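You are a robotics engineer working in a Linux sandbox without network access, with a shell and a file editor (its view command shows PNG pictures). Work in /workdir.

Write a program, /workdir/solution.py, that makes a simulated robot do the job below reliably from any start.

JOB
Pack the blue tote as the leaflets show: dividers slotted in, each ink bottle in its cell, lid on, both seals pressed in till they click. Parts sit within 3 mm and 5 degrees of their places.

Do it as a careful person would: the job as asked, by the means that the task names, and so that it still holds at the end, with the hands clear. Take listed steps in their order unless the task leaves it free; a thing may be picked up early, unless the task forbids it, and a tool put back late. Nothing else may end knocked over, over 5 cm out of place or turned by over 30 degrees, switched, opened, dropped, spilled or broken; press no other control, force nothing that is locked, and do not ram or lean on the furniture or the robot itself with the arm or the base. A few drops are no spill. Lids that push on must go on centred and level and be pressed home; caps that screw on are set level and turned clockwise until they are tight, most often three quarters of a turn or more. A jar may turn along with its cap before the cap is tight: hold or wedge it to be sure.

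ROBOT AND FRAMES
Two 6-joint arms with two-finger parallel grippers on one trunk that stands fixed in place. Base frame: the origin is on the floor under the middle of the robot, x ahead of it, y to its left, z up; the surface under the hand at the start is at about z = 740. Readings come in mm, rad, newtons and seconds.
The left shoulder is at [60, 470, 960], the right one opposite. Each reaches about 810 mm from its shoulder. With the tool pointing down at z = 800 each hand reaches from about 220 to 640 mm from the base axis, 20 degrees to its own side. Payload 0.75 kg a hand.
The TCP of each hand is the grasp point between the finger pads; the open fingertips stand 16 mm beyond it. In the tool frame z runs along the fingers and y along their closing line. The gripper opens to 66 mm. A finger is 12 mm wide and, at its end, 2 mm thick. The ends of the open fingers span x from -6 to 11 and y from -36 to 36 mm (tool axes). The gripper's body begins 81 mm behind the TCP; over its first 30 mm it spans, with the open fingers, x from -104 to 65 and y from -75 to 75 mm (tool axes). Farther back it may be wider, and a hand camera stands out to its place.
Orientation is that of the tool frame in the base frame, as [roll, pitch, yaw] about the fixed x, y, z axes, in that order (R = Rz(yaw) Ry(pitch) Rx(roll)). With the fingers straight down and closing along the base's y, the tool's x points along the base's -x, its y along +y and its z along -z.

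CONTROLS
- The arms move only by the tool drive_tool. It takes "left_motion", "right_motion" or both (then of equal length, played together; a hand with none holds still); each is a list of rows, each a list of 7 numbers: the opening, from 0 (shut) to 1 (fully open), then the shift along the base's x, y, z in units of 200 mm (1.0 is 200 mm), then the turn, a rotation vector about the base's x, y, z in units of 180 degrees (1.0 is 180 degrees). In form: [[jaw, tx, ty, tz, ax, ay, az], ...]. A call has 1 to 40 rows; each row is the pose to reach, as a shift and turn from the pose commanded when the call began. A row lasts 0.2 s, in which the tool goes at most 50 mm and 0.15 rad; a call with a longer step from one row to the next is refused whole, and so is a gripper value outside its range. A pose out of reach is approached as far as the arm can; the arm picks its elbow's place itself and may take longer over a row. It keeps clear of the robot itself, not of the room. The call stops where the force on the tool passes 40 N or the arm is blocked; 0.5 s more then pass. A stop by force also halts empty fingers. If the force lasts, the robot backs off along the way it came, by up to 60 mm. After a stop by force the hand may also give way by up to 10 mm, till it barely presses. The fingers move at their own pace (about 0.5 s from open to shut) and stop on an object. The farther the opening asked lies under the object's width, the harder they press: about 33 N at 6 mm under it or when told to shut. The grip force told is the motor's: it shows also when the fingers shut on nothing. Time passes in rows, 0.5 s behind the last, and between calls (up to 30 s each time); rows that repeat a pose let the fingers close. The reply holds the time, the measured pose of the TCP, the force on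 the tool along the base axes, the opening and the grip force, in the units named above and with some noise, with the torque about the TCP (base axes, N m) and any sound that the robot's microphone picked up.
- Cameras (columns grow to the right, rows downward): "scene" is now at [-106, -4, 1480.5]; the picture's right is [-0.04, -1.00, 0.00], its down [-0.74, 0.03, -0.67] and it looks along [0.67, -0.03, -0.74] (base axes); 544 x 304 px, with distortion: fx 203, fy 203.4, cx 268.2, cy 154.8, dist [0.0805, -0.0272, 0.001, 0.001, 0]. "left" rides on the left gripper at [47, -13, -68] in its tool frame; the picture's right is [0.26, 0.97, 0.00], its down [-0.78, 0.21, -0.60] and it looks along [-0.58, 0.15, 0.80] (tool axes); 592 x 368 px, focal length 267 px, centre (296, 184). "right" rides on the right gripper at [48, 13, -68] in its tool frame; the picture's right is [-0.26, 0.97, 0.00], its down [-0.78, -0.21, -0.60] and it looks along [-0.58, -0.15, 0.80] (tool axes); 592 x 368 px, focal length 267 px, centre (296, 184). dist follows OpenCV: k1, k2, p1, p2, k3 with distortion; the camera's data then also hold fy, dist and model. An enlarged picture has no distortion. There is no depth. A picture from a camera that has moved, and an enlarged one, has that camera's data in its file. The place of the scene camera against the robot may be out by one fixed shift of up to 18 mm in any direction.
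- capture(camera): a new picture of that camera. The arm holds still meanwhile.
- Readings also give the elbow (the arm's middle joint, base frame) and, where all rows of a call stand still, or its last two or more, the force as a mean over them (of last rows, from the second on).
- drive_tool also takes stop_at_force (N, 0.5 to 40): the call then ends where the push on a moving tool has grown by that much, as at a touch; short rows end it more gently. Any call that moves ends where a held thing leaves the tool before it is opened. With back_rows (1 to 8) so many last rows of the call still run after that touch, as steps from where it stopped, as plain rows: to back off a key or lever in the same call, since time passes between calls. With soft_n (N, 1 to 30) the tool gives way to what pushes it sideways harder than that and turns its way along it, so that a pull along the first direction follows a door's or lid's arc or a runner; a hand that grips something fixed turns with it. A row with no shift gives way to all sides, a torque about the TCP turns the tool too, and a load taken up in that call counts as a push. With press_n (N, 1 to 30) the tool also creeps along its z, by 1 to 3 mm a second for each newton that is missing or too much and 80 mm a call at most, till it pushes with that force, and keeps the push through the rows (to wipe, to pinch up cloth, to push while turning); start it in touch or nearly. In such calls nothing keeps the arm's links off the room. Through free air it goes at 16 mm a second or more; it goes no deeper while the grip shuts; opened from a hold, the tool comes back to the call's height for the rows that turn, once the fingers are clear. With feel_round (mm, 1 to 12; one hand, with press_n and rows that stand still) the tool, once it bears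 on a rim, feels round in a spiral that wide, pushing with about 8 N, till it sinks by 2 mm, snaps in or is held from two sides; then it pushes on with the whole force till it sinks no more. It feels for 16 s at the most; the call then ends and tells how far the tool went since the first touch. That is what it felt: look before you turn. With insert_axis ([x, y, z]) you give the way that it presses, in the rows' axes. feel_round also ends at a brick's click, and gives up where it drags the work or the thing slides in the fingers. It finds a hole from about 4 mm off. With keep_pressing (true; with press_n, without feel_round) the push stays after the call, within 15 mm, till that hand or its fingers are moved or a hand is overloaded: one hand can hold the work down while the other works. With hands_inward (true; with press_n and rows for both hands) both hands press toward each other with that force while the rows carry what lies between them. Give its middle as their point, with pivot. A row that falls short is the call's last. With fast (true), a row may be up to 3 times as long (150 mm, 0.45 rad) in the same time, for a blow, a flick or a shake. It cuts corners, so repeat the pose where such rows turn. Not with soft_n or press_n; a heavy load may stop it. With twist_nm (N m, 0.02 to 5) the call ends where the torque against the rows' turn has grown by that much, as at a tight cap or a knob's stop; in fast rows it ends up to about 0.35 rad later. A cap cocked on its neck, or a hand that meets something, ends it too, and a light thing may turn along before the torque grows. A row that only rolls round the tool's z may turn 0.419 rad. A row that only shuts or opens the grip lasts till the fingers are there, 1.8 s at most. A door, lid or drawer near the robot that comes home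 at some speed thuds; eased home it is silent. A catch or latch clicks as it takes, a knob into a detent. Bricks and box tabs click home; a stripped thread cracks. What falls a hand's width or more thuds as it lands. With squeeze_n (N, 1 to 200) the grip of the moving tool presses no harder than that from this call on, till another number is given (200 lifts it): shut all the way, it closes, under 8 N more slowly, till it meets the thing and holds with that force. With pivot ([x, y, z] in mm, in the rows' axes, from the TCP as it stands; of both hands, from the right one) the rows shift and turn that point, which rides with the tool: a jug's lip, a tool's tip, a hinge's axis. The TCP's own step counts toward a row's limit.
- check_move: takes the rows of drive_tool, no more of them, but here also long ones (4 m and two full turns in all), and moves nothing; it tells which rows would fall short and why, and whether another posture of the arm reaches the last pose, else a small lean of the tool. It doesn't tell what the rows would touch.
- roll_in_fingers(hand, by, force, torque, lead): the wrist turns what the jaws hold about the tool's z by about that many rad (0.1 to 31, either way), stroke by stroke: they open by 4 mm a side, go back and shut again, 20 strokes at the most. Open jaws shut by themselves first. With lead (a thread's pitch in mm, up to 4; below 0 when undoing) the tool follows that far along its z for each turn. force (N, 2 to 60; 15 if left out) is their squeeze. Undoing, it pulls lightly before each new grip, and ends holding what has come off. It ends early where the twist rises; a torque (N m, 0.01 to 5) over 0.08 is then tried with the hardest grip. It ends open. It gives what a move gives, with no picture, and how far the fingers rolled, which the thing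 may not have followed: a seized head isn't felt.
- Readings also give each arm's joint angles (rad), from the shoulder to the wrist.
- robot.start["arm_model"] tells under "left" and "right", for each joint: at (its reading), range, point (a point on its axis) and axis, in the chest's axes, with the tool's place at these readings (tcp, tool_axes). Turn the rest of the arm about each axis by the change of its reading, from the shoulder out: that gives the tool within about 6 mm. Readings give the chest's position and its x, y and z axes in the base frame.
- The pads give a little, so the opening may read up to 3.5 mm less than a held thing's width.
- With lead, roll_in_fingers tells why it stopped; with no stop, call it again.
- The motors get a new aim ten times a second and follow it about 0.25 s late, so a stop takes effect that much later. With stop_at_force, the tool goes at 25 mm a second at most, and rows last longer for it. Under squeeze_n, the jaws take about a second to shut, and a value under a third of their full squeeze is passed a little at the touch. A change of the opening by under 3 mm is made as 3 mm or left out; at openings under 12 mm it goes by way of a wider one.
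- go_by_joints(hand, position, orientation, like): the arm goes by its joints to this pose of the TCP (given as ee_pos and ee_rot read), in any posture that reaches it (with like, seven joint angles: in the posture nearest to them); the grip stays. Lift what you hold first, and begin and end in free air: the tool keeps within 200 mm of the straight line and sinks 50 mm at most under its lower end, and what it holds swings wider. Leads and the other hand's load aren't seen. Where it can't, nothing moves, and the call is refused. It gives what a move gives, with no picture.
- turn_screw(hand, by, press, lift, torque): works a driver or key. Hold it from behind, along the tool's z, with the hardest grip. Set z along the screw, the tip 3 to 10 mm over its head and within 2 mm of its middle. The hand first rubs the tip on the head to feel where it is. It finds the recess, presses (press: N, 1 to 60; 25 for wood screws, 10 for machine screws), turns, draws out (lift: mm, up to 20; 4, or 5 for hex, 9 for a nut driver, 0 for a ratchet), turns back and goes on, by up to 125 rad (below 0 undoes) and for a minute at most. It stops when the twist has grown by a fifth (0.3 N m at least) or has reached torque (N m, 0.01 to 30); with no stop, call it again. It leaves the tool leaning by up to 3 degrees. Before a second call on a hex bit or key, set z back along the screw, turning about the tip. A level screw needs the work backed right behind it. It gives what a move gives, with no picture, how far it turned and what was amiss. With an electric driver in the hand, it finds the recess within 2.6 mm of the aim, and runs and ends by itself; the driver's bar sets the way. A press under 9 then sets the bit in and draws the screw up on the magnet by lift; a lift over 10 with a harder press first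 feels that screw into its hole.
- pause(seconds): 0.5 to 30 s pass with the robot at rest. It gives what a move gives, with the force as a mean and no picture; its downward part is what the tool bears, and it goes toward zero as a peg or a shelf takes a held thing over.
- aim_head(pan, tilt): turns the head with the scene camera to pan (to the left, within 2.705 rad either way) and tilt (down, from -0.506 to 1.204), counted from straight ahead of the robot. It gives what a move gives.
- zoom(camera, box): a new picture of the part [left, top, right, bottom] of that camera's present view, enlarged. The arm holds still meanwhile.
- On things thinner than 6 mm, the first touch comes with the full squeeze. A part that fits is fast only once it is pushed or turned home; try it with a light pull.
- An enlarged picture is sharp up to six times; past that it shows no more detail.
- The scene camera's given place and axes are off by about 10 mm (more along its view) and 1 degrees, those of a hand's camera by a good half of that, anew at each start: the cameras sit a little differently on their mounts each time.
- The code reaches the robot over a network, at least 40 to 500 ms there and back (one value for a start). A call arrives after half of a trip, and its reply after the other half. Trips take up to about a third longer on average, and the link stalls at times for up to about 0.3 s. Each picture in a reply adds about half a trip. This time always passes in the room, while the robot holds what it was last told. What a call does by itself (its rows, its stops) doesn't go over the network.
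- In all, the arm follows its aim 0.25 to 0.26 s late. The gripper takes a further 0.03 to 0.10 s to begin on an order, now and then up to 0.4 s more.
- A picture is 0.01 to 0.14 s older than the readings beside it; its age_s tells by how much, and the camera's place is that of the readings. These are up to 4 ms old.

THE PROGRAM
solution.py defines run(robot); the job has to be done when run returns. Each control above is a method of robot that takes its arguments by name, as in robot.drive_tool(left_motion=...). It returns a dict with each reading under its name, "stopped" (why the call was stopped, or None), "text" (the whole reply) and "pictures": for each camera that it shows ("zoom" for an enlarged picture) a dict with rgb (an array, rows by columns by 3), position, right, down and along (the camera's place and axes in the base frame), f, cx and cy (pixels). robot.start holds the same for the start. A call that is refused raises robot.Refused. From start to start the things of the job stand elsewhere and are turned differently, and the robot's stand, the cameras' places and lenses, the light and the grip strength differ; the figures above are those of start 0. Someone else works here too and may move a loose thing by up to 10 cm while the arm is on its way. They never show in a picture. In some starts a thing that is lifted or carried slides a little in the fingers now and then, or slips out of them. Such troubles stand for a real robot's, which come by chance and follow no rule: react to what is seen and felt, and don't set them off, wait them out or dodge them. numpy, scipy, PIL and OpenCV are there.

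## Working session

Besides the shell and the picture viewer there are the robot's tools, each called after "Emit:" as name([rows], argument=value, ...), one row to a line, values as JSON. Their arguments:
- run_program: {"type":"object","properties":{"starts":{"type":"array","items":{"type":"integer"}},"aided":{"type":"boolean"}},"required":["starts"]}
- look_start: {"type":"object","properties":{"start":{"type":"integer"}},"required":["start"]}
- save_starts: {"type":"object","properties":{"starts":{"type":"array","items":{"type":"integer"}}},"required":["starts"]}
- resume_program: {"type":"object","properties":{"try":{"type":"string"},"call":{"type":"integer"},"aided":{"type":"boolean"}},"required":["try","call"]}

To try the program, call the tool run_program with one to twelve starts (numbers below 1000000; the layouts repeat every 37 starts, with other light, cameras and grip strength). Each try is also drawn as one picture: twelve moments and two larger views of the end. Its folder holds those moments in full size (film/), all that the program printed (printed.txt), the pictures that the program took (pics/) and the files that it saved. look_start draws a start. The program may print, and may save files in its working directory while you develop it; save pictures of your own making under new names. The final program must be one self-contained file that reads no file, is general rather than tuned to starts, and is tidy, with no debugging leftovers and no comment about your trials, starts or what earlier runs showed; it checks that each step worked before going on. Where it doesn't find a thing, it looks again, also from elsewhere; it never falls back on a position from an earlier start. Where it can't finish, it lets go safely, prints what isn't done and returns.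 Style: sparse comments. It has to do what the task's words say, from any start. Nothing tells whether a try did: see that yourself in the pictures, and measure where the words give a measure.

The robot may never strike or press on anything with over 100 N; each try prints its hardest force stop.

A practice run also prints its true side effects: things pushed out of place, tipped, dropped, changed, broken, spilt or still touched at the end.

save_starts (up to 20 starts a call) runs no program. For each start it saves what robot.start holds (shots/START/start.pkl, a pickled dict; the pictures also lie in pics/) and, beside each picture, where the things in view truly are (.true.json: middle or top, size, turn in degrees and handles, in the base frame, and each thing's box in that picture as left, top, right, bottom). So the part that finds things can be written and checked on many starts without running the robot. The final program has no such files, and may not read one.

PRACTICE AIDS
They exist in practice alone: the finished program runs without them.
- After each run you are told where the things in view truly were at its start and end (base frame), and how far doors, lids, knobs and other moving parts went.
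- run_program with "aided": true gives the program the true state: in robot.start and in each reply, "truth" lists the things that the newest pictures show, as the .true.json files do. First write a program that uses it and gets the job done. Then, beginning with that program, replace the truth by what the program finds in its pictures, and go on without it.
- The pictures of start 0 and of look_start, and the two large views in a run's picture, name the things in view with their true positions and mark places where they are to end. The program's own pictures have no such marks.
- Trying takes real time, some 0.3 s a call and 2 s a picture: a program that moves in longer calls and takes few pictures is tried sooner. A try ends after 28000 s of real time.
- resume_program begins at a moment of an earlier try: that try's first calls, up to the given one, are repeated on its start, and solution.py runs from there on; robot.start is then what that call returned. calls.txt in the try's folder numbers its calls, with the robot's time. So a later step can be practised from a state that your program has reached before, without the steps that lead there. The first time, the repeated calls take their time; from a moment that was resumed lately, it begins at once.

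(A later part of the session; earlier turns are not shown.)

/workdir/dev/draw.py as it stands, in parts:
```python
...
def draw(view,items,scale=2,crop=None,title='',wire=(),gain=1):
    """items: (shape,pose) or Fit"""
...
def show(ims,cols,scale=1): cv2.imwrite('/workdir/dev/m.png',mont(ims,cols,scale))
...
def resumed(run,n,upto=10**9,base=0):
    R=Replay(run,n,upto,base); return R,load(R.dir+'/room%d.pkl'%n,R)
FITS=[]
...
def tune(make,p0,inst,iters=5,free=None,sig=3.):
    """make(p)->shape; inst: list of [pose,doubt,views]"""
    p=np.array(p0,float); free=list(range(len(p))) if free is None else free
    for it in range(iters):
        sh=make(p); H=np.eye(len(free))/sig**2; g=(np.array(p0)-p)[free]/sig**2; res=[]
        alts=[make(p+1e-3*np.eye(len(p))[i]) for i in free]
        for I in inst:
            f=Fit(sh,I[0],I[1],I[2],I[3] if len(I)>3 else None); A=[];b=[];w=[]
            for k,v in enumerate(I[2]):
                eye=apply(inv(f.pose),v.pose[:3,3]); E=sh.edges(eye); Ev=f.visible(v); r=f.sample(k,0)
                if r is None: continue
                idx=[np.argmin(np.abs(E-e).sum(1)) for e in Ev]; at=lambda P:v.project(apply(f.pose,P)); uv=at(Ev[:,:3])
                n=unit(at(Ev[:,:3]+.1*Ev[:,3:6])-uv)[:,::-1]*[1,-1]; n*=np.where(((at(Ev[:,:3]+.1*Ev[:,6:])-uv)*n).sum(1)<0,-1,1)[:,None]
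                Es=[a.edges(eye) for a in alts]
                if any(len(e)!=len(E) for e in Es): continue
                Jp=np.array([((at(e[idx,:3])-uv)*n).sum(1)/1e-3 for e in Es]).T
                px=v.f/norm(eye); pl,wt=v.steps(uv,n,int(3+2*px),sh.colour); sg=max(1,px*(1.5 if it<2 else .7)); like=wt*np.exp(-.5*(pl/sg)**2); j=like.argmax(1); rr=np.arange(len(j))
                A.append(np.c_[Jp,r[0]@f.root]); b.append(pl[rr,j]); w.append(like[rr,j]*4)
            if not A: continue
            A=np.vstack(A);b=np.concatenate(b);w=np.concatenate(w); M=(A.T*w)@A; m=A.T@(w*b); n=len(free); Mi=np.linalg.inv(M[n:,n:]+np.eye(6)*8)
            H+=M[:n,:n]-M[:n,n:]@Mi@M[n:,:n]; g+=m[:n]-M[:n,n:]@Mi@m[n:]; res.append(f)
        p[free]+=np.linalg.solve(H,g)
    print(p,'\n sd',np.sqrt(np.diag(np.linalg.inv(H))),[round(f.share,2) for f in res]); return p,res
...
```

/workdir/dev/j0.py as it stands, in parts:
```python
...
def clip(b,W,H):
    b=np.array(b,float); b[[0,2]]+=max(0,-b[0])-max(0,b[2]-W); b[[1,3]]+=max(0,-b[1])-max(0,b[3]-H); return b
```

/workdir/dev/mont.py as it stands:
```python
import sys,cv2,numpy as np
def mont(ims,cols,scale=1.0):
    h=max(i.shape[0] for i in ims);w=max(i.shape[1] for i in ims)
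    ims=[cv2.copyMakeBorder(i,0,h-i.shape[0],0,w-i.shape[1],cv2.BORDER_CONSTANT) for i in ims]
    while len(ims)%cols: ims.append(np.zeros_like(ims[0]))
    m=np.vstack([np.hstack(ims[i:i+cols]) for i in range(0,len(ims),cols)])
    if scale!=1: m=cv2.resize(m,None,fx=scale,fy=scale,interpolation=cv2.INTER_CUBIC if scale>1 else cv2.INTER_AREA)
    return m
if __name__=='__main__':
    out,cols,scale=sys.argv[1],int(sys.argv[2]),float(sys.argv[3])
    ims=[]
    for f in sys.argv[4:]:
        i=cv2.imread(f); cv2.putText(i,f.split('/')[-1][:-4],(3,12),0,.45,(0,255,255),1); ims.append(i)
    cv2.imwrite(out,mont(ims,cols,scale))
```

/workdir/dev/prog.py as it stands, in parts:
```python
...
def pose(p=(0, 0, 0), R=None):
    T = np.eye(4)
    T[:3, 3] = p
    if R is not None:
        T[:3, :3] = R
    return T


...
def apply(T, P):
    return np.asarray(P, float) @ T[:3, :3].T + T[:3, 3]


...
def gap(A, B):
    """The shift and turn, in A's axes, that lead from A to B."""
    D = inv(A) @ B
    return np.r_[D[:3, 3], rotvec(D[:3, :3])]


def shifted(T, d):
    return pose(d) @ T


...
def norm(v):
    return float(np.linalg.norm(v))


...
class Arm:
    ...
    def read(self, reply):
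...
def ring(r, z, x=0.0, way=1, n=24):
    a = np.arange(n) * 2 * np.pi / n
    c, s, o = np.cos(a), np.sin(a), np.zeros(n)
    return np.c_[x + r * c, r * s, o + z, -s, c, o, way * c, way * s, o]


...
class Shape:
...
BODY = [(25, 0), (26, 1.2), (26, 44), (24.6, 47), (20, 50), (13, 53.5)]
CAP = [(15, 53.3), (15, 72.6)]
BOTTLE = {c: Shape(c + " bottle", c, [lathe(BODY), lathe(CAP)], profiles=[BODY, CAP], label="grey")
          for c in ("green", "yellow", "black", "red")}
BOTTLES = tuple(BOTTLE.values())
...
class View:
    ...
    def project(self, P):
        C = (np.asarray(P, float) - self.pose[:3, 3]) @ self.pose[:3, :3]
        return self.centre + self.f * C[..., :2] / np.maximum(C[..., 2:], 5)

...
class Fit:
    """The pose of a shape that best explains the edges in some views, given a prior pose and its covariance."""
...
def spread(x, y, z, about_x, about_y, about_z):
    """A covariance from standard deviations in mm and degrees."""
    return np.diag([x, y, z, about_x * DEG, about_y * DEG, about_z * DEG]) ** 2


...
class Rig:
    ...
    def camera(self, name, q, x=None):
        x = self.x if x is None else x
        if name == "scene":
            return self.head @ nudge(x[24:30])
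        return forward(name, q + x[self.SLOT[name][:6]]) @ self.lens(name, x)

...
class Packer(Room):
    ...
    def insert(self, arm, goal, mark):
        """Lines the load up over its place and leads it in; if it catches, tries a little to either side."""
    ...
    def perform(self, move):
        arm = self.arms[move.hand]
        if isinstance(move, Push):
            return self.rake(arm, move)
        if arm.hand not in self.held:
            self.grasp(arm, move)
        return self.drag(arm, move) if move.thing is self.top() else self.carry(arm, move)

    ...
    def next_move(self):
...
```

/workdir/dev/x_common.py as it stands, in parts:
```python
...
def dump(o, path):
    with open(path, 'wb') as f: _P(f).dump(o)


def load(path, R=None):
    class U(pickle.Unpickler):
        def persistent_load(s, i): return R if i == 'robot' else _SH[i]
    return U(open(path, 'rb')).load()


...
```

```bash
cd /workdir && sed -n 367,476p runs/036_start389/log.txt | cut -c1-190
```

```text
MOVE left black bottle [333. 301.]->[526.   4.] place 8 cost 1.1 tilt 30,30 cpu 2 lacking []
   fit201 black  l n[94] s0.86 d[ 1.8  2.4  0.1  0.  -0.  -0. ] sd[0.1 0.2 0.2 0.1 0.1 3. ]
   fit202 black  l n[68] s0.78 d[-0.6 -0.5  0.2  0.  -0.  -0. ] sd[0.1 0.2 0.1 0.1 0.1 2. ]
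   grip 49.8 true[ 97.2 -30.8  40. ] tilt0
   grip 28.8 
   withdraw true[233.  204.2  49. ] tilt0
   fit203 tote l n[80] s1.00 d[ 0.1 -0.6 -0.1  0.2 -0.  -0. ] sd[0.7 0.7 0.7 0.2 0.2 0.2]
   fit204 tote s n[291] s1.00 d[ 0. -0.  0. -0. -0. -0.] sd[0.1 0.3 0.3 0.  0.  0.1]
   fit205 tote r n[197] s0.86 d[-0.  -0.1 -0.1 -0.   0.  -0.1] sd[0.2 0.1 0.2 0.  0.  0. ]
   fit206 black  l+s+r n[34, 51, 51] s0.63 d[-0.3  0.   3.5  0.   0.1  0. ] sd[0.1 0.1 0.1 0.1 0.1 0.1]
   fit207 black  l+s+r n[35, 51, 50] s0.63 d[-0.3 -0.   3.6  0.3  0.2 -0. ] sd[0.1 0.1 0.1 0.2 0.2 0.6]
   bring h90 miss[ 0.1 -0.1 -0.7] F[-0.2 -0.4 -1.2] true[-31.8 -32.7 119. ] tilt1
   bring h58 miss[-0.   0.  -0.8] F[-3.2  2.3 -2.1] true[-31.8 -32.7  87. ] tilt1
   fit208 tote l n[86] s1.00 d[-0.1 -0.2  0.   0.   0.1 -0.2] sd[0.8 0.8 0.5 0.2 0.1 0.2]
   fit209 tote s n[271] s1.00 d[-0. -0.  0. -0. -0. -0.] sd[0.1 0.3 0.3 0.  0.  0.1]
   fit210 tote r n[160] s0.82 d[-0. -0. -0.  0. -0. -0.] sd[0.2 0.1 0.2 0.  0.  0.1]
   fit211 black  l+s+r n[34, 47, 52] s0.65 d[ 0.1  0.4 -0.2 -0.   0.   0. ] sd[0.1 0.1 0.1 0.1 0.1 0.1]
   fit212 black  l+s+r n[34, 48, 52] s0.65 d[ 0.2  0.3 -0.3 -0.   0.2  0. ] sd[0.1 0.1 0.1 0.2 0.2 0.6]
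   bring h58 miss[ 0.  -0.  -1.1] F[-2.1  2.7 -2.3] true[-31.8 -32.7  87. ] tilt1
   bring h25 miss[-0.5  0.3  0.1] F[-5.6  6.9 -1.7] true[-30.9 -31.6  55. ] tilt1
   bring h1 miss[ 2.4 -2.4  8.8] F[ 5.4 -6.   6.1] true[-34.5 -35.1  41. ] tilt1
   bring h90 miss[-0.4  0.3 -5. ] F[ 3.4 -3.8 -1.8] true[-29.9 -31.4 116. ] tilt2
   fit213 tote l n[83] s1.00 d[-0.3 -0.3 -0.1  0.1  0.1 -0. ] sd[0.7 0.7 0.6 0.2 0.2 0.2]
   fit214 tote s n[289] s1.00 d[-0.1 -0.1  0.  -0.   0.  -0. ] sd[0.1 0.3 0.3 0.  0.  0.1]
   fit215 tote r n[175] s0.81 d[-0.  -0.1 -0.1  0.  -0.  -0.1] sd[0.2 0.1 0.2 0.  0.  0. ]
   fit216 black  l+s+r n[32, 49, 44] s0.59 d[-0.6 -0.4  0.3  0.   0.1  0. ] sd[0.1 0.1 0.1 0.1 0.1 0.1]
   fit217 black  l+s+r n[28, 50, 46] s0.57 d[-0.5  0.  -0.1 -0.2  0.9  0. ] sd[0.1 0.1 0.1 0.3 0.2 0.6]
   bring h90 miss[ 0.   0.1 -0.9] F[ 0.3 -1.1 -1.7] true[-31.8 -32.7 119. ] tilt2
   bring h58 miss[-0.4 -0.2  0.1] F[ 3.  -2.5 -0.9] true[-31.8 -32.7  88. ] tilt2
   fit218 tote l n[86] s1.00 d[ 0.1  0.  -0.2  0.   0.1 -0.1] sd[0.7 0.8 0.5 0.2 0.1 0.2]
   fit219 tote s n[272] s1.00 d[-0.  -0.1  0.  -0.  -0.  -0. ] sd[0.1 0.3 0.3 0.  0.  0.1]
   fit220 tote r n[159] s0.81 d[-0.  -0.1 -0.   0.  -0.  -0.1] sd[0.2 0.1 0.3 0.  0.  0.1]
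   fit221 black  l+s+r n[34, 47, 51] s0.63 d[ 0.   0.2 -0.3 -0.   0.   0. ] sd[0.1 0.1 0.1 0.1 0.1 0.1]
   fit222 black  l+s+r n[34, 47, 51] s0.63 d[ 0.2  0.6 -0.6 -0.9  1.2 -0. ] sd[0.1 0.1 0.1 0.2 0.2 0.6]
   bring h58 miss[0.6 0.3 0.5] F[-1.1  0.4 -0.6] true[-31.6 -33.7  89. ] tilt2
   bring h25 miss[-0.4  0.1 -1. ] F[ 5.1 -4.3 -1.9] true[-31.9 -31.7  54. ] tilt2
   bring h1 miss[ 2.2 -2.4  9.3] F[-8.1  8.4  8.7] true[-34.5 -35.1  41. ] tilt1
   bring h90 miss[-0.7  0.9 -6.3] F[-3.8  2.8 -4.4] true[-29.9 -31.4 114. ] tilt2
   fit223 tote l n[83] s1.00 d[-0.1 -0.3 -0.2  0.1  0.   0. ] sd[0.7 0.7 0.6 0.2 0.2 0.2]
   fit224 tote s n[288] s1.00 d[-0.1 -0.1  0.  -0.   0.  -0. ] sd[0.1 0.3 0.3 0.  0.  0.1]
   fit225 tote r n[181] s0.85 d[-0.  -0.2 -0.1  0.  -0.  -0.1] sd[0.2 0.1 0.2 0.  0.  0. ]
   fit226 black  l+s+r n[27, 50, 42] s0.56 d[-0.1  0.2 -0.1  0.   0.   0. ] sd[0.1 0.1 0.1 0.1 0.1 0.1]
   fit227 black  l+s+r n[31, 50, 45] s0.58 d[ 0.1  0.5 -0.3 -0.5  0.9 -0. ] sd[0.1 0.1 0.1 0.2 0.2 0.6]
   bring h90 miss[ 0.2  0.6 -0.7] F[ 5.1 -4.6 -1.8] true[-30.8 -32.6 120. ] tilt2
   bring h58 miss[-0.   0.2  0.6] F[ 2.1 -1.3 -2. ] true[-31.8 -32.7  88. ] tilt2
   fit228 tote l n[86] s0.99 d[ 0.1 -0.3  0.1 -0.  -0.  -0.2] sd[0.8 0.8 0.5 0.2 0.1 0.2]
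   fit229 tote s n[276] s1.00 d[-0.  -0.1  0.  -0.  -0.  -0. ] sd[0.1 0.3 0.3 0.  0.  0.1]
   fit230 tote r n[163] s0.82 d[-0.  -0.2 -0.   0.  -0.  -0.1] sd[0.2 0.1 0.3 0.  0.  0.1]
   fit231 black  l+s+r n[34, 48, 50] s0.63 d[ 0.3  0.3 -0.6 -0.   0.  -0. ] sd[0.1 0.1 0.1 0.1 0.1 0.1]
   fit232 black  l+s+r n[34, 48, 51] s0.63 d[ 0.5  0.6 -0.6 -0.8  1.1 -0. ] sd[0.1 0.1 0.1 0.2 0.2 0.6]
   bring h58 miss[ 0.1 -0.1 -0.1] F[ 0.1  0.5 -2.6] true[-31.8 -32.7  88. ] tilt2
   bring h25 miss[-0.2 -0.4 -0.8] F[ 2.1 -2.1 -1. ] true[-31.8 -32.7  55. ] tilt2
   bring h1 miss[ 1.8 -2.2  8.6] F[-8.5  8.5  5.4] true[-34.5 -35.1  41. ] tilt1
   bring h90 miss[-1.7  0.6 -5. ] F[-7.4  7.  -5.6] true[-31.1 -30.6 116. ] tilt2
TROUBLE the black bottle does not go in
   withdraw true[-31.9 -31.7 122. ] tilt2
CHECKPOINT 774 t 1402.7
   fit233 tote s n[338] s1.00 d[-0.   0.   0.1  0.   0.  -0. ] sd[0.2 0.5 0.5 0.1 0.1 0.1]
   fit234 tote r n[306] s0.91 d[ 0.9 -0.2 -0.6  0.2 -0.3  0. ] sd[0.5 0.2 0.4 0.2 0.1 0.1]
MOVE left black bottle [405. 267.]->[526.   4.] place 8 cost 0.9 tilt 42,30 cpu 1 lacking []
   withdraw true[227.2 115.6 363. ] tilt49
   fit235 tote l n[79] s1.00 d[ 0.1 -0.5 -0.4 -0.1  0.1 -0. ] sd[0.4 0.3 0.4 0.2 0.2 0.2]
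   fit236 tote s n[310] s1.00 d[-0. -0.  0. -0.  0. -0.] sd[0.1 0.3 0.3 0.  0.  0.1]
   fit237 tote r n[214] s0.88 d[-0.  -0.1 -0.   0.  -0.  -0. ] sd[0.3 0.1 0.2 0.  0.  0. ]
   fit238 black  l+s+r n[33, 48, 44] s0.56 d[-0.5 -0.9  0.8 -0.   0.  -0. ] sd[0.1 0.1 0.1 0.1 0.1 0.1]
   fit239 black  l+s+r n[34, 48, 47] s0.57 d[-0.4 -0.9  0.8 -0.1  0.3 -0. ] sd[0.1 0.1 0.1 0.2 0.2 0.6]
   bring h90 miss[ 0.2 -0.   1.9] F[11.4 -8.8 -0.3] true[-31.8 -32.7 122. ] tilt0
   bring h58 miss[-0.1  0.2 -1.2] F[ 5.2 -4.8 -1. ] true[-30.9 -31.6  87. ] tilt1
   fit240 tote l n[75] s1.00 d[ 0.3 -0.6  0.1 -0.1  0.1 -0. ] sd[0.6 0.3 0.2 0.2 0.1 0.2]
   fit241 tote s n[280] s1.00 d[-0. -0.  0. -0.  0. -0.] sd[0.1 0.3 0.3 0.  0.  0.1]
   fit242 tote r n[184] s0.83 d[-0.  -0.2 -0.1  0.  -0.  -0.1] sd[0.2 0.1 0.2 0.  0.  0. ]
   fit243 black  l+s+r n[35, 51, 53] s0.60 d[-0.1 -0.2  0.3  0.   0.   0. ] sd[0.1 0.1 0.1 0.1 0.1 0.1]
   fit244 black  l+s+r n[35, 51, 52] s0.59 d[ 0.1 -0.2  0.5 -0.1  0.5 -0. ] sd[0.1 0.1 0.1 0.2 0.2 0.6]
   bring h58 miss[-0.2 -0.5 -0.4] F[ 5.2 -3.5 -1.1] true[-31.8 -32.7  88. ] tilt0
   bring h25 miss[-0.1 -0.2  0.3] F[ 1.7 -0.4 -0.8] true[-31.8 -32.7  55. ] tilt0
   bring h1 miss[ 2.3 -2.3  9. ] F[-7.1  5.3  6. ] true[-33.3 -36.   40. ] tilt0
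   bring h90 miss[-0.3  0.1 -1.9] F[ 2.1 -2.2 -0.5] true[-30.8 -32.6 118. ] tilt1
   fit245 tote l n[76] s1.00 d[-0.3  0.4 -0.4  0.   0.1  0. ] sd[0.4 0.3 0.4 0.2 0.2 0.2]
   fit246 tote s n[311] s1.00 d[-0.1 -0.1  0.   0.   0.  -0. ] sd[0.1 0.3 0.3 0.  0.  0.1]
   fit247 tote r n[209] s0.86 d[-0.  -0.2 -0.   0.  -0.  -0. ] sd[0.3 0.1 0.2 0.  0.  0. ]
   fit248 black  l+s+r n[33, 45, 45] s0.55 d[-0.1 -0.1 -0.3 -0.   0.   0. ] sd[0.1 0.1 0.1 0.1 0.1 0.1]
   fit249 black  l+s+r n[33, 45, 46] s0.55 d[-0.  -0.  -0.1 -0.3  0.2 -0. ] sd[0.1 0.1 0.1 0.2 0.2 0.6]
   bring h90 miss[ 0.   0.3 -0.4] F[ 9.8 -7.9 -1.5] true[-30.8 -32.6 120. ] tilt1
   bring h58 miss[ 0.4  0.1 -0.1] F[ 2.7 -3.  -1.8] true[-30.8 -32.6  88. ] tilt1
   fit250 tote l n[74] s1.00 d[ 0.3 -0.4  0.3 -0.   0.  -0. ] sd[0.6 0.3 0.2 0.2 0.1 0.2]
   fit251 tote s n[280] s1.00 d[-0.1 -0.1  0.  -0.   0.  -0. ] sd[0.1 0.3 0.3 0.  0.  0.1]
   fit252 tote r n[188] s0.84 d[-0.  -0.2 -0.1 -0.   0.  -0.1] sd[0.2 0.1 0.2 0.  0.  0. ]
   fit253 black  l+s+r n[38, 51, 53] s0.62 d[ 0.  -0.2  0.7 -0.   0.   0. ] sd[0.1 0.1 0.1 0.1 0.1 0.1]
   fit254 black  l+s+r n[39, 48, 55] s0.61 d[ 0.2  0.   0.7 -0.8  0.8 -0. ] sd[0.1 0.1 0.1 0.2 0.2 0.6]
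   bring h58 miss[-0.4  0.4 -1. ] F[ 0.8  0.3 -2.5] true[-30.8 -32.6  87. ] tilt1
   bring h25 miss[ 0.5 -0.2  0.1] F[ 8.9 -6.4 -1.8] true[-31.6 -33.7  55. ] tilt1
   bring h1 miss[ 2.  -2.3  9.4] F[ 3.7 -2.8  7.5] true[-33.3 -36.   40. ] tilt0
   bring h90 miss[ 0.1  0.3 -4.3] F[ 12.9 -11.9  -0.4] true[-30.8 -32.6 116. ] tilt1
   fit255 tote l n[77] s0.99 d[-0.3  0.1 -0.2  0.   0.1 -0.1] sd[0.5 0.4 0.4 0.2 0.2 0.2]
   fit256 tote s n[308] s1.00 d[-0.1 -0.1  0.  -0.   0.  -0. ] sd[0.1 0.3 0.3 0.  0.  0.1]
   fit257 tote r n[211] s0.88 d[-0.  -0.2 -0.   0.  -0.  -0. ] sd[0.3 0.1 0.2 0.  0.  0. ]
   fit258 black  l+s+r n[39, 42, 50] s0.56 d[ 0.1  0.1 -0.7 -0.   0.1  0. ] sd[0.1 0.1 0.1 0.1 0.1 0.1]
   fit259 black  l+s+r n[39, 44, 50] s0.57 d[ 0.2  0.2 -0.8 -0.3  0.4 -0. ] sd[0.1 0.1 0.1 0.2 0.2 0.6]
   bring h90 miss[ 0.2 -0.3  0.1] F[ 0.2 -0.1 -2.5] true[-30.8 -32.6 120. ] tilt1
   bring h58 miss[-0.2 -0.2 -0.8] F[ 1.7 -0.6 -3. ] true[-31.8 -32.7  87. ] tilt1
   fit260 tote l n[74] s1.00 d[ 0.2 -0.3  0.4 -0.  -0.   0.1] sd[0.6 0.3 0.2 0.2 0.1 0.2]
   fit261 tote s n[280] s1.00 d[ 0.  -0.1  0.  -0.  -0.  -0. ] sd[0.1 0.3 0.3 0.  0.  0.1]
   fit262 tote r n[183] s0.81 d[-0.  -0.2 -0.1  0.   0.  -0.1] sd[0.2 0.1 0.2 0.  0.  0.1]
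   fit263 black  l+s+r n[41, 50, 53] s0.62 d[-0.2 -0.3  0.6 -0.   0.   0. ] sd[0.1 0.1 0.1 0.1 0.1 0.1]
   fit264 black  l+s+r n[42, 53, 55] s0.64 d[ 0.1 -0.4  1.  -1.7  0.8 -0. ] sd[0.1 0.1 0.1 0.2 0.2 0.6]
   bring h58 miss[-0.2 -0.9  1. ] F[-0.3  1.9 -1.4] true[-31.8 -32.7  89. ] tilt1
   bring h25 miss[-0.3 -0.1 -0.9] F[ 9.3 -7.7 -2.1] true[-31.8 -32.7  54. ] tilt1
   bring h1 miss[ 2.2 -2.1  8.9] F[-8.3  7.9  5.3] true[-33.3 -36.   40. ] tilt0
   bring h90 miss[-1.   0.4 -4.5] F[ 1.  -0.3 -2.3] true[-30.9 -31.6 116. ] tilt1
TROUBLE the black bottle does not go in
```

```bash
cd /workdir && python - <<'EOF'
import cv2,numpy as np,sys
sys.path.insert(0,'dev')
from mont import mont
ims=[cv2.imread(f'runs/036_start389/fits/207_{k}.jpg') for k in range(3)]+[cv2.imread(f'runs/036_start389/fits/202_0.jpg')]
cv2.imwrite('dev/m.png',mont(ims,2,0.9))
EOF
```

```text
(no output)
```

View /workdir/dev/m.png

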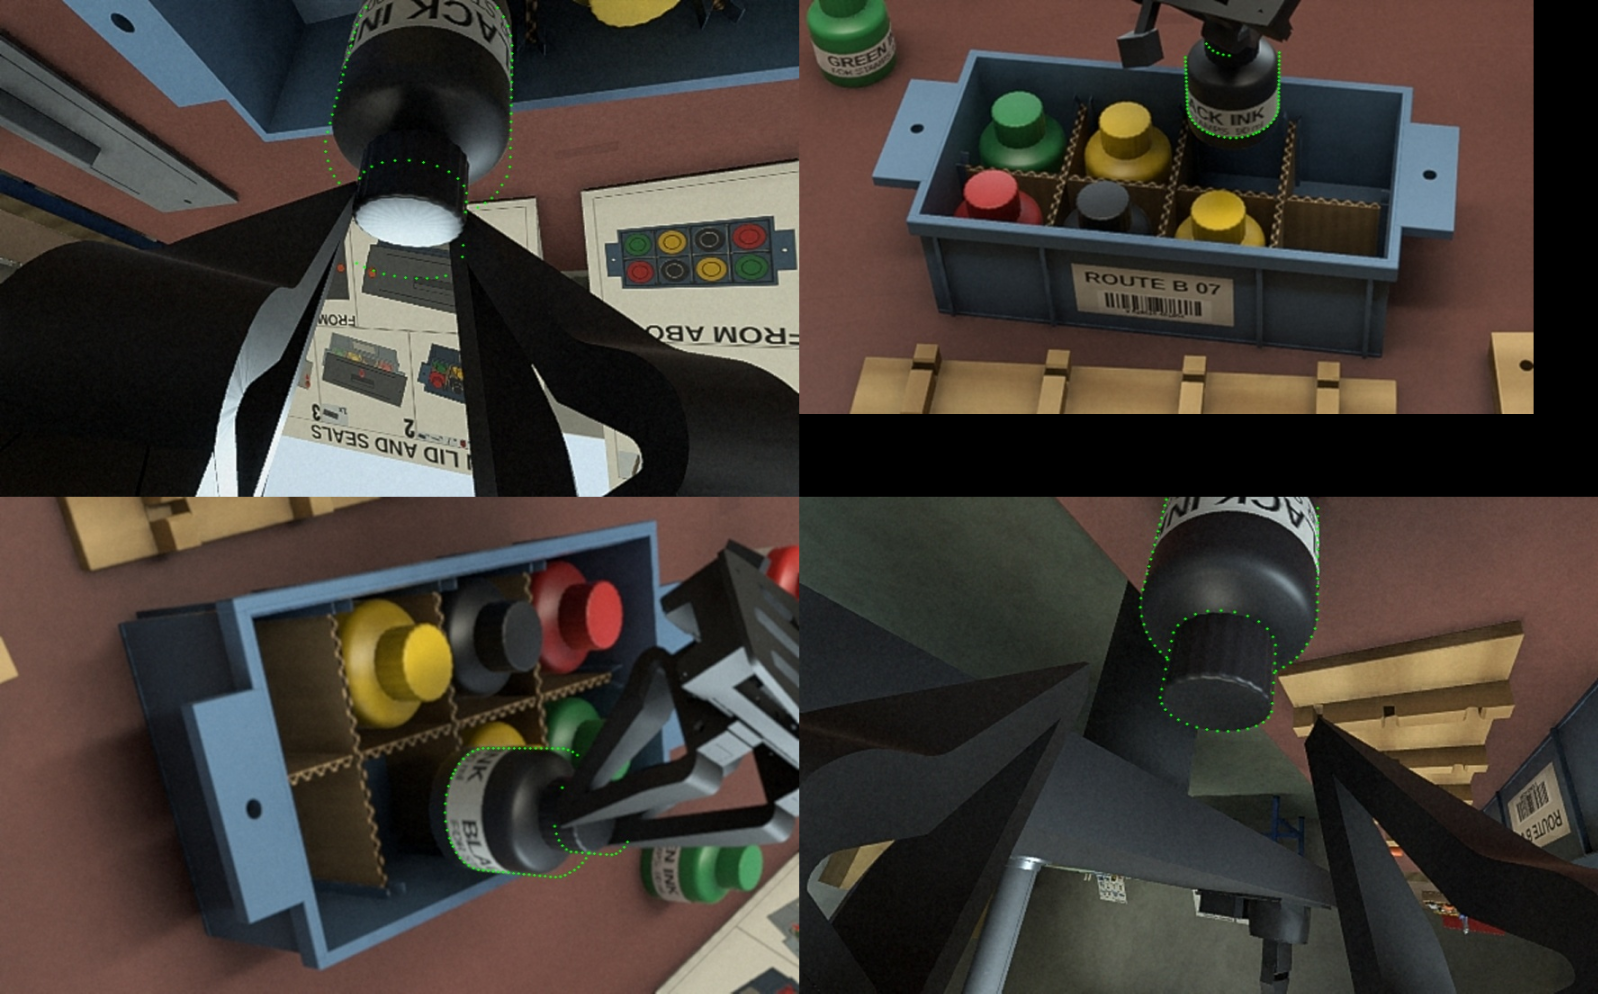

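```bash
cd /workdir && cat > /tmp/lab.py <<'EOF'
exec(open('/workdir/dev/draw.py').read())
import re
ims=[]
for run in ('036_start389','036_start386'):
    cps=[int(m) for m,nx in re.findall(r'CHECKPOINT (\d+).*\n(?:   .*\n)*MOVE \w+ (\w+ bottle)',open(f'runs/{run}/log.txt').read())]
    for n in cps[1:6]:
        R,room=resumed(run,n); FITS.clear()
        try:
            m=room.next_move(); FITS.clear(); room.perform(m)
        except (End,Trouble) as e: pass
        f=[f for f in FITS if f.shape in BOTTLES]
        if not f: continue
        f=f[0]; v=f.views[0]
        eye=apply(inv(f.pose),v.pose[:3,3]); a=np.arctan2(eye[1],eye[0])+np.linspace(-1.3,1.3,300); z=np.arange(46,-3,-1/6)
        P=np.stack(np.broadcast_arrays(26*np.cos(a)[None],26*np.sin(a)[None],z[:,None]),-1)
        at=(v.project(apply(f.pose,P))-.5).astype(np.float32); im=np.clip(cv2.remap(v.rgb,at[...,0],at[...,1],cv2.INTER_CUBIC)[:,:,::-1]*1.2,0,255).astype(np.uint8).copy()
        b=im[:,100:200,0].mean(1); g=np.gradient(cv2.GaussianBlur(b[:,None],(0,0),1.5)[:,0])
        top=z[np.argmax(g*(z>28)*(z<40))]; bot=z[np.argmin(g*(z>5)*(z<14))]
        print(run,n,f.shape.name,round(f.share,2),round(top,1),round(bot,1),round(f.pose[2,3],1))
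        for zz in range(0,46,5): cv2.putText(im,'%d-'%zz,(0,int((46-zz)*6)+4),0,.35,(0,255,255))
        ims.append(im)
show(ims,5)
EOF
python /tmp/lab.py
```

```text
036_start389 128 green bottle 0.77 30.0 9.3 740.0
036_start389 411 black bottle 0.83 30.8 10.2 739.3
036_start389 458 yellow bottle 0.85 31.0 10.5 740.0
036_start389 515 red bottle 0.83 28.7 7.0 740.2
036_start389 564 yellow bottle 0.88 39.8 13.5 740.1
036_start386 423 red bottle 0.73 29.3 6.2 739.7
036_start386 487 black bottle 0.69 30.5 8.5 739.2
036_start386 535 red bottle 0.82 35.0 46.0 740.2
036_start386 583 yellow bottle 0.82 31.2 10.0 740.0
036_start386 634 green bottle 0.81 30.7 46.0 740.1
```

View /workdir/dev/m.png

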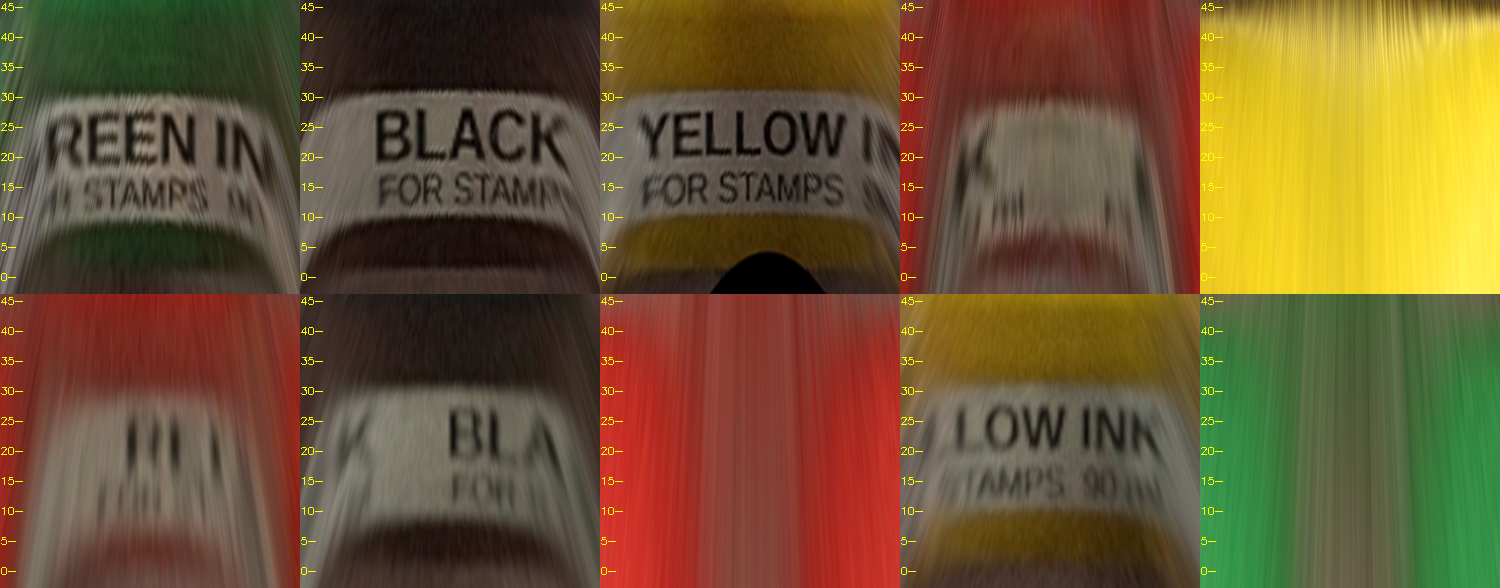

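```bash
cd /workdir && sed -i 's/int(3+2\*px),sh.colour)/int(3+2*px),sh.tints)/' dev/draw.py && cat > /tmp/lab2.py <<'EOF'
exec(open('/workdir/dev/draw.py').read())
import re
keep=[]
_i=Fit.__init__
def spy2(s,shape,prior,doubt,views,but=None):
    _i(s,shape,prior,doubt,views,but); s.d0=doubt
Fit.__init__=spy2
for run in ('036_start389','036_start386','036_start391','036_start377','035_start198','035_start213'):
    cps=[int(m) for m,nx in re.findall(r'CHECKPOINT (\d+).*\n(?:   .*\n)*MOVE \w+ (\w+ bottle)',open(f'runs/{run}/log.txt').read())]
    for n in cps[1:8:2] if run!='036_start389' else (670,774):
        R,room=resumed(run,n); FITS.clear()
        try:
            m=room.next_move(); room.perform(m)
        except (End,Trouble) as e: pass
        for f in [f for f in FITS if f.shape in BOTTLES][:8]:
            for v in f.views: v.maps={}; v.rgb=v.rgb.astype(np.uint8)
            keep.append((run,n,f.shape,f.prior,f.d0,f.views,f.but,f.pose,f.share))
    print(run,len(keep),flush=True)
dump(keep,'/tmp/bottlefits.pkl')
EOF
timeout 550 python /tmp/lab2.py; ls -la /tmp/bottlefits.pkl
```

```text
036_start389 16
036_start386 45
036_start391 72
036_start377 100
035_start198 128
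035_start213 154
-rw-r--r-- 1 agent agent 121118140 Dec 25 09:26 /tmp/bottlefits.pkl
```

```bash
cd /workdir && cat > /tmp/lab3.py <<'EOF'
exec(open('/workdir/dev/draw.py').read())
keep=load('/tmp/bottlefits.pkl')
for k in keep:
    for v in k[5]: v.rgb=v.rgb.astype(np.float32)
def band(r,low,high,n=48): return [np.c_[ring(r,z,n=n)[:,:6],np.tile(w*Z,(n,1))] for z,w in ((low,-1),(high,1))]
def make(c):
    return lambda p: Shape(c+' bottle',c,BOTTLE[c].solids,band(*p),profiles=[BODY,CAP],label='grey')
for c in BOTTLE:
    inst=[[k[7],spread(.5,.5,.5,.5,.5,.5),k[5],k[6]] for k in keep if k[2].colour==c and k[8]>0.7][::2][:14]
    print(c,len(inst)); tune(make(c),(26.2,11,31.5),inst,3,sig=1.5)
    for k in keep:
        for v in k[5]: v.maps={}
EOF
timeout 550 python /tmp/lab3.py
```

```text
green 12
[26.34 11.41 31.97] 
 sd [0.02 0.07 0.06] [0.92, 0.95, 0.72, 0.87, 0.87, 0.93, 0.85, 0.91, 0.95, 0.91, 0.72, 0.88]
yellow 14
[26.26 11.36 31.66] 
 sd [0.02 0.05 0.05] [0.95, 0.94, 0.85, 0.93, 0.92, 0.87, 0.87, 0.89, 0.91, 0.98, 0.91, 0.91, 0.92, 0.91]
black 11
[26.38 11.16 31.92] 
 sd [0.03 0.13 0.12] [0.87, 0.79, 0.82, 0.83, 0.84, 0.9, 0.81, 0.88, 0.71, 0.73, 0.73]
red 14
[26.44 11.32 31.96] 
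 sd [0.01 0.05 0.04] [0.73, 0.72, 0.79, 0.82, 0.84, 0.82, 0.93, 0.84, 0.88, 0.89, 0.92, 0.87, 0.87, 0.89]
```

```bash
cd /workdir && cat > /tmp/lab4.py <<'EOF'
exec(open('/workdir/dev/draw.py').read())
keep=load('/tmp/bottlefits.pkl')
for k in keep:
    for v in k[5]: v.rgb=v.rgb.astype(np.float32)
def band(r,low,high,n=48): return [np.c_[ring(r,z,n=n)[:,:6],np.tile(w*Z,(n,1))] for z,w in ((low,-1),(high,1))]
NEW={c:Shape(c+' bottle',c,BOTTLE[c].solids,band(26.35,11.3,31.9,40),profiles=[BODY,CAP],label='grey') for c in BOTTLE}
S=[];res=[]
for run,n,shape,prior,d0,views,but,T,share in keep:
    f=Fit(NEW[shape.colour],prior,d0,views,but); d=apply(f.pose,shape.middle)-apply(T,shape.middle)
    S.append((share,f.share))
    if norm(d)>0.8 or f.share<share-0.05 or f.share<0.65: print(run,n,shape.colour,'+'.join(v.camera[0] for v in views),'share %.2f %.2f'%(share,f.share),d,'from prior',gap(prior,f.pose)[:3])
    # robustness: start from shifted priors
    if len(views)==3 and np.trace(d0[:3,:3])>40:
        r=[]
        for dz in (-12,-7,7,12):
            for sh in (shape,NEW[shape.colour]):
                g=Fit(sh,shifted(f.pose,dz*Z),d0,views,but); r.append(norm(apply(g.pose,shape.middle)-apply(f.pose,shape.middle))>2)
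        res.append(r)
    for v in views: v.maps={}
print(np.mean(S,0),np.percentile(S,5,axis=0)); print(len(res),np.mean(res,0).reshape(-1,2))
EOF
timeout 570 python /tmp/lab4.py
```

```text
036_start389 670 black l+s+r share 0.63 0.81 [-0.45 -0.03 -9.47] from prior [-0.29 -0.42 -5.94]
036_start389 670 black l+s+r share 0.63 0.84 [-0.38  0.01 -9.6 ] from prior [-0.28 -0.56 -6.04]
036_start389 670 black l+s+r share 0.65 0.61 [-0.02 -0.04  0.09] from prior [ 0.14  0.33 -0.15]
036_start389 670 black l+s+r share 0.65 0.78 [-0.72  0.08 -9.17] from prior [ 0.1  -0.62 -9.48]
036_start389 774 black l+s+r share 0.56 0.53 [ 0.03  0.   -0.04] from prior [-0.57 -0.86  0.77]
036_start389 774 black l+s+r share 0.57 0.87 [-0.47  0.15 -9.47] from prior [-0.48 -1.52 -8.64]
036_start389 774 black l+s+r share 0.60 0.57 [ 0.06 -0.03 -0.03] from prior [-0.06 -0.13  0.24]
036_start389 774 black l+s+r share 0.59 0.80 [-0.43  0.27 -9.27] from prior [-0.12 -0.88 -8.81]
036_start389 774 black l+s+r share 0.55 0.51 [ 0.01 -0.01 -0.01] from prior [-0.12 -0.1  -0.3 ]
036_start389 774 black l+s+r share 0.55 0.82 [-0.57  0.02 -9.56] from prior [-0.03 -1.06 -9.66]
036_start389 774 black l+s+r share 0.62 0.55 [ 0.06  0.05 -0.11] from prior [-0.06 -0.13  0.6 ]
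036_start389 774 black l+s+r share 0.61 0.77 [-0.59  0.43 -9.36] from prior [-0.25 -1.27 -8.61]
036_start386 535 red l share 0.82 0.76 [ 0.03  0.01 -0.05] from prior [-1.79  0.82  0.29]
036_start386 634 green l share 0.81 0.76 [ 0.02 -0.   -0.03] from prior [-1.83  0.33  0.16]
036_start391 399 black s+l+r share 0.85 0.80 [ 0.04 -0.08  0.01] from prior [-0.2  -0.14  0.06]
036_start391 399 red l share 0.94 0.87 [-0.01 -0.    0.  ] from prior [1.3  1.15 0.9 ]
036_start391 500 yellow l share 0.00 0.00 [-0.31  0.22 -0.04] from prior [-0.44 -0.82  0.  ]
036_start377 343 yellow l+s+r share 0.93 0.87 [ 0.03  0.01 -0.15] from prior [0.02 0.1  0.01]
035_start198 299 red s share 0.12 0.09 [ 0.79  1.6  -0.  ] from prior [-1.15 12.81  0.01]
035_start198 299 red l share 0.84 0.79 [-0.14  0.11  0.15] from prior [-0.19  0.26 -0.25]
035_start198 358 red l+s share 0.63 0.58 [ 0.04  0.06 -0.04] from prior [-1.44  1.87  0.07]
035_start198 358 red l+s share 0.83 0.76 [-0.13 -0.19 -0.02] from prior [-2.82  3.17 -0.02]
035_start213 477 yellow l share 0.84 0.79 [ 0.01 -0.01 -0.12] from prior [-1.62  0.33  1.01]
035_start213 477 yellow l share 0.94 0.83 [-0.05 -0.    0.01] from prior [ 0.06 -0.05  0.36]
035_start213 477 yellow l+s share 0.83 0.68 [-0.01  0.02 -0.02] from prior [-0.1   0.15 -0.47]
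035_start213 477 yellow l+s share 0.87 0.70 [ 0.01 -0.02 -0.12] from prior [ 0.02  0.34 -0.65]
035_start213 569 green l share 0.63 0.64 [-0.48 -0.4   0.5 ] from prior [-0.94  1.69  0.69]
035_start213 569 green l share 0.82 0.72 [-0.08  0.02 -0.03] from prior [ 0.7  -0.01  1.03]
035_start213 569 green l+s share 0.80 0.72 [-0.15  0.04  0.06] from prior [ 0.2  -0.02  0.44]
035_start213 569 green l+s share 0.82 0.75 [-0.08  0.04 -0.06] from prior [0.17 0.2  0.53]
[0.84 0.84] [0.6  0.63]
45 [[0.11 0.13]
 [0.   0.  ]
 [0.22 0.  ]
 [0.53 0.27]]
```

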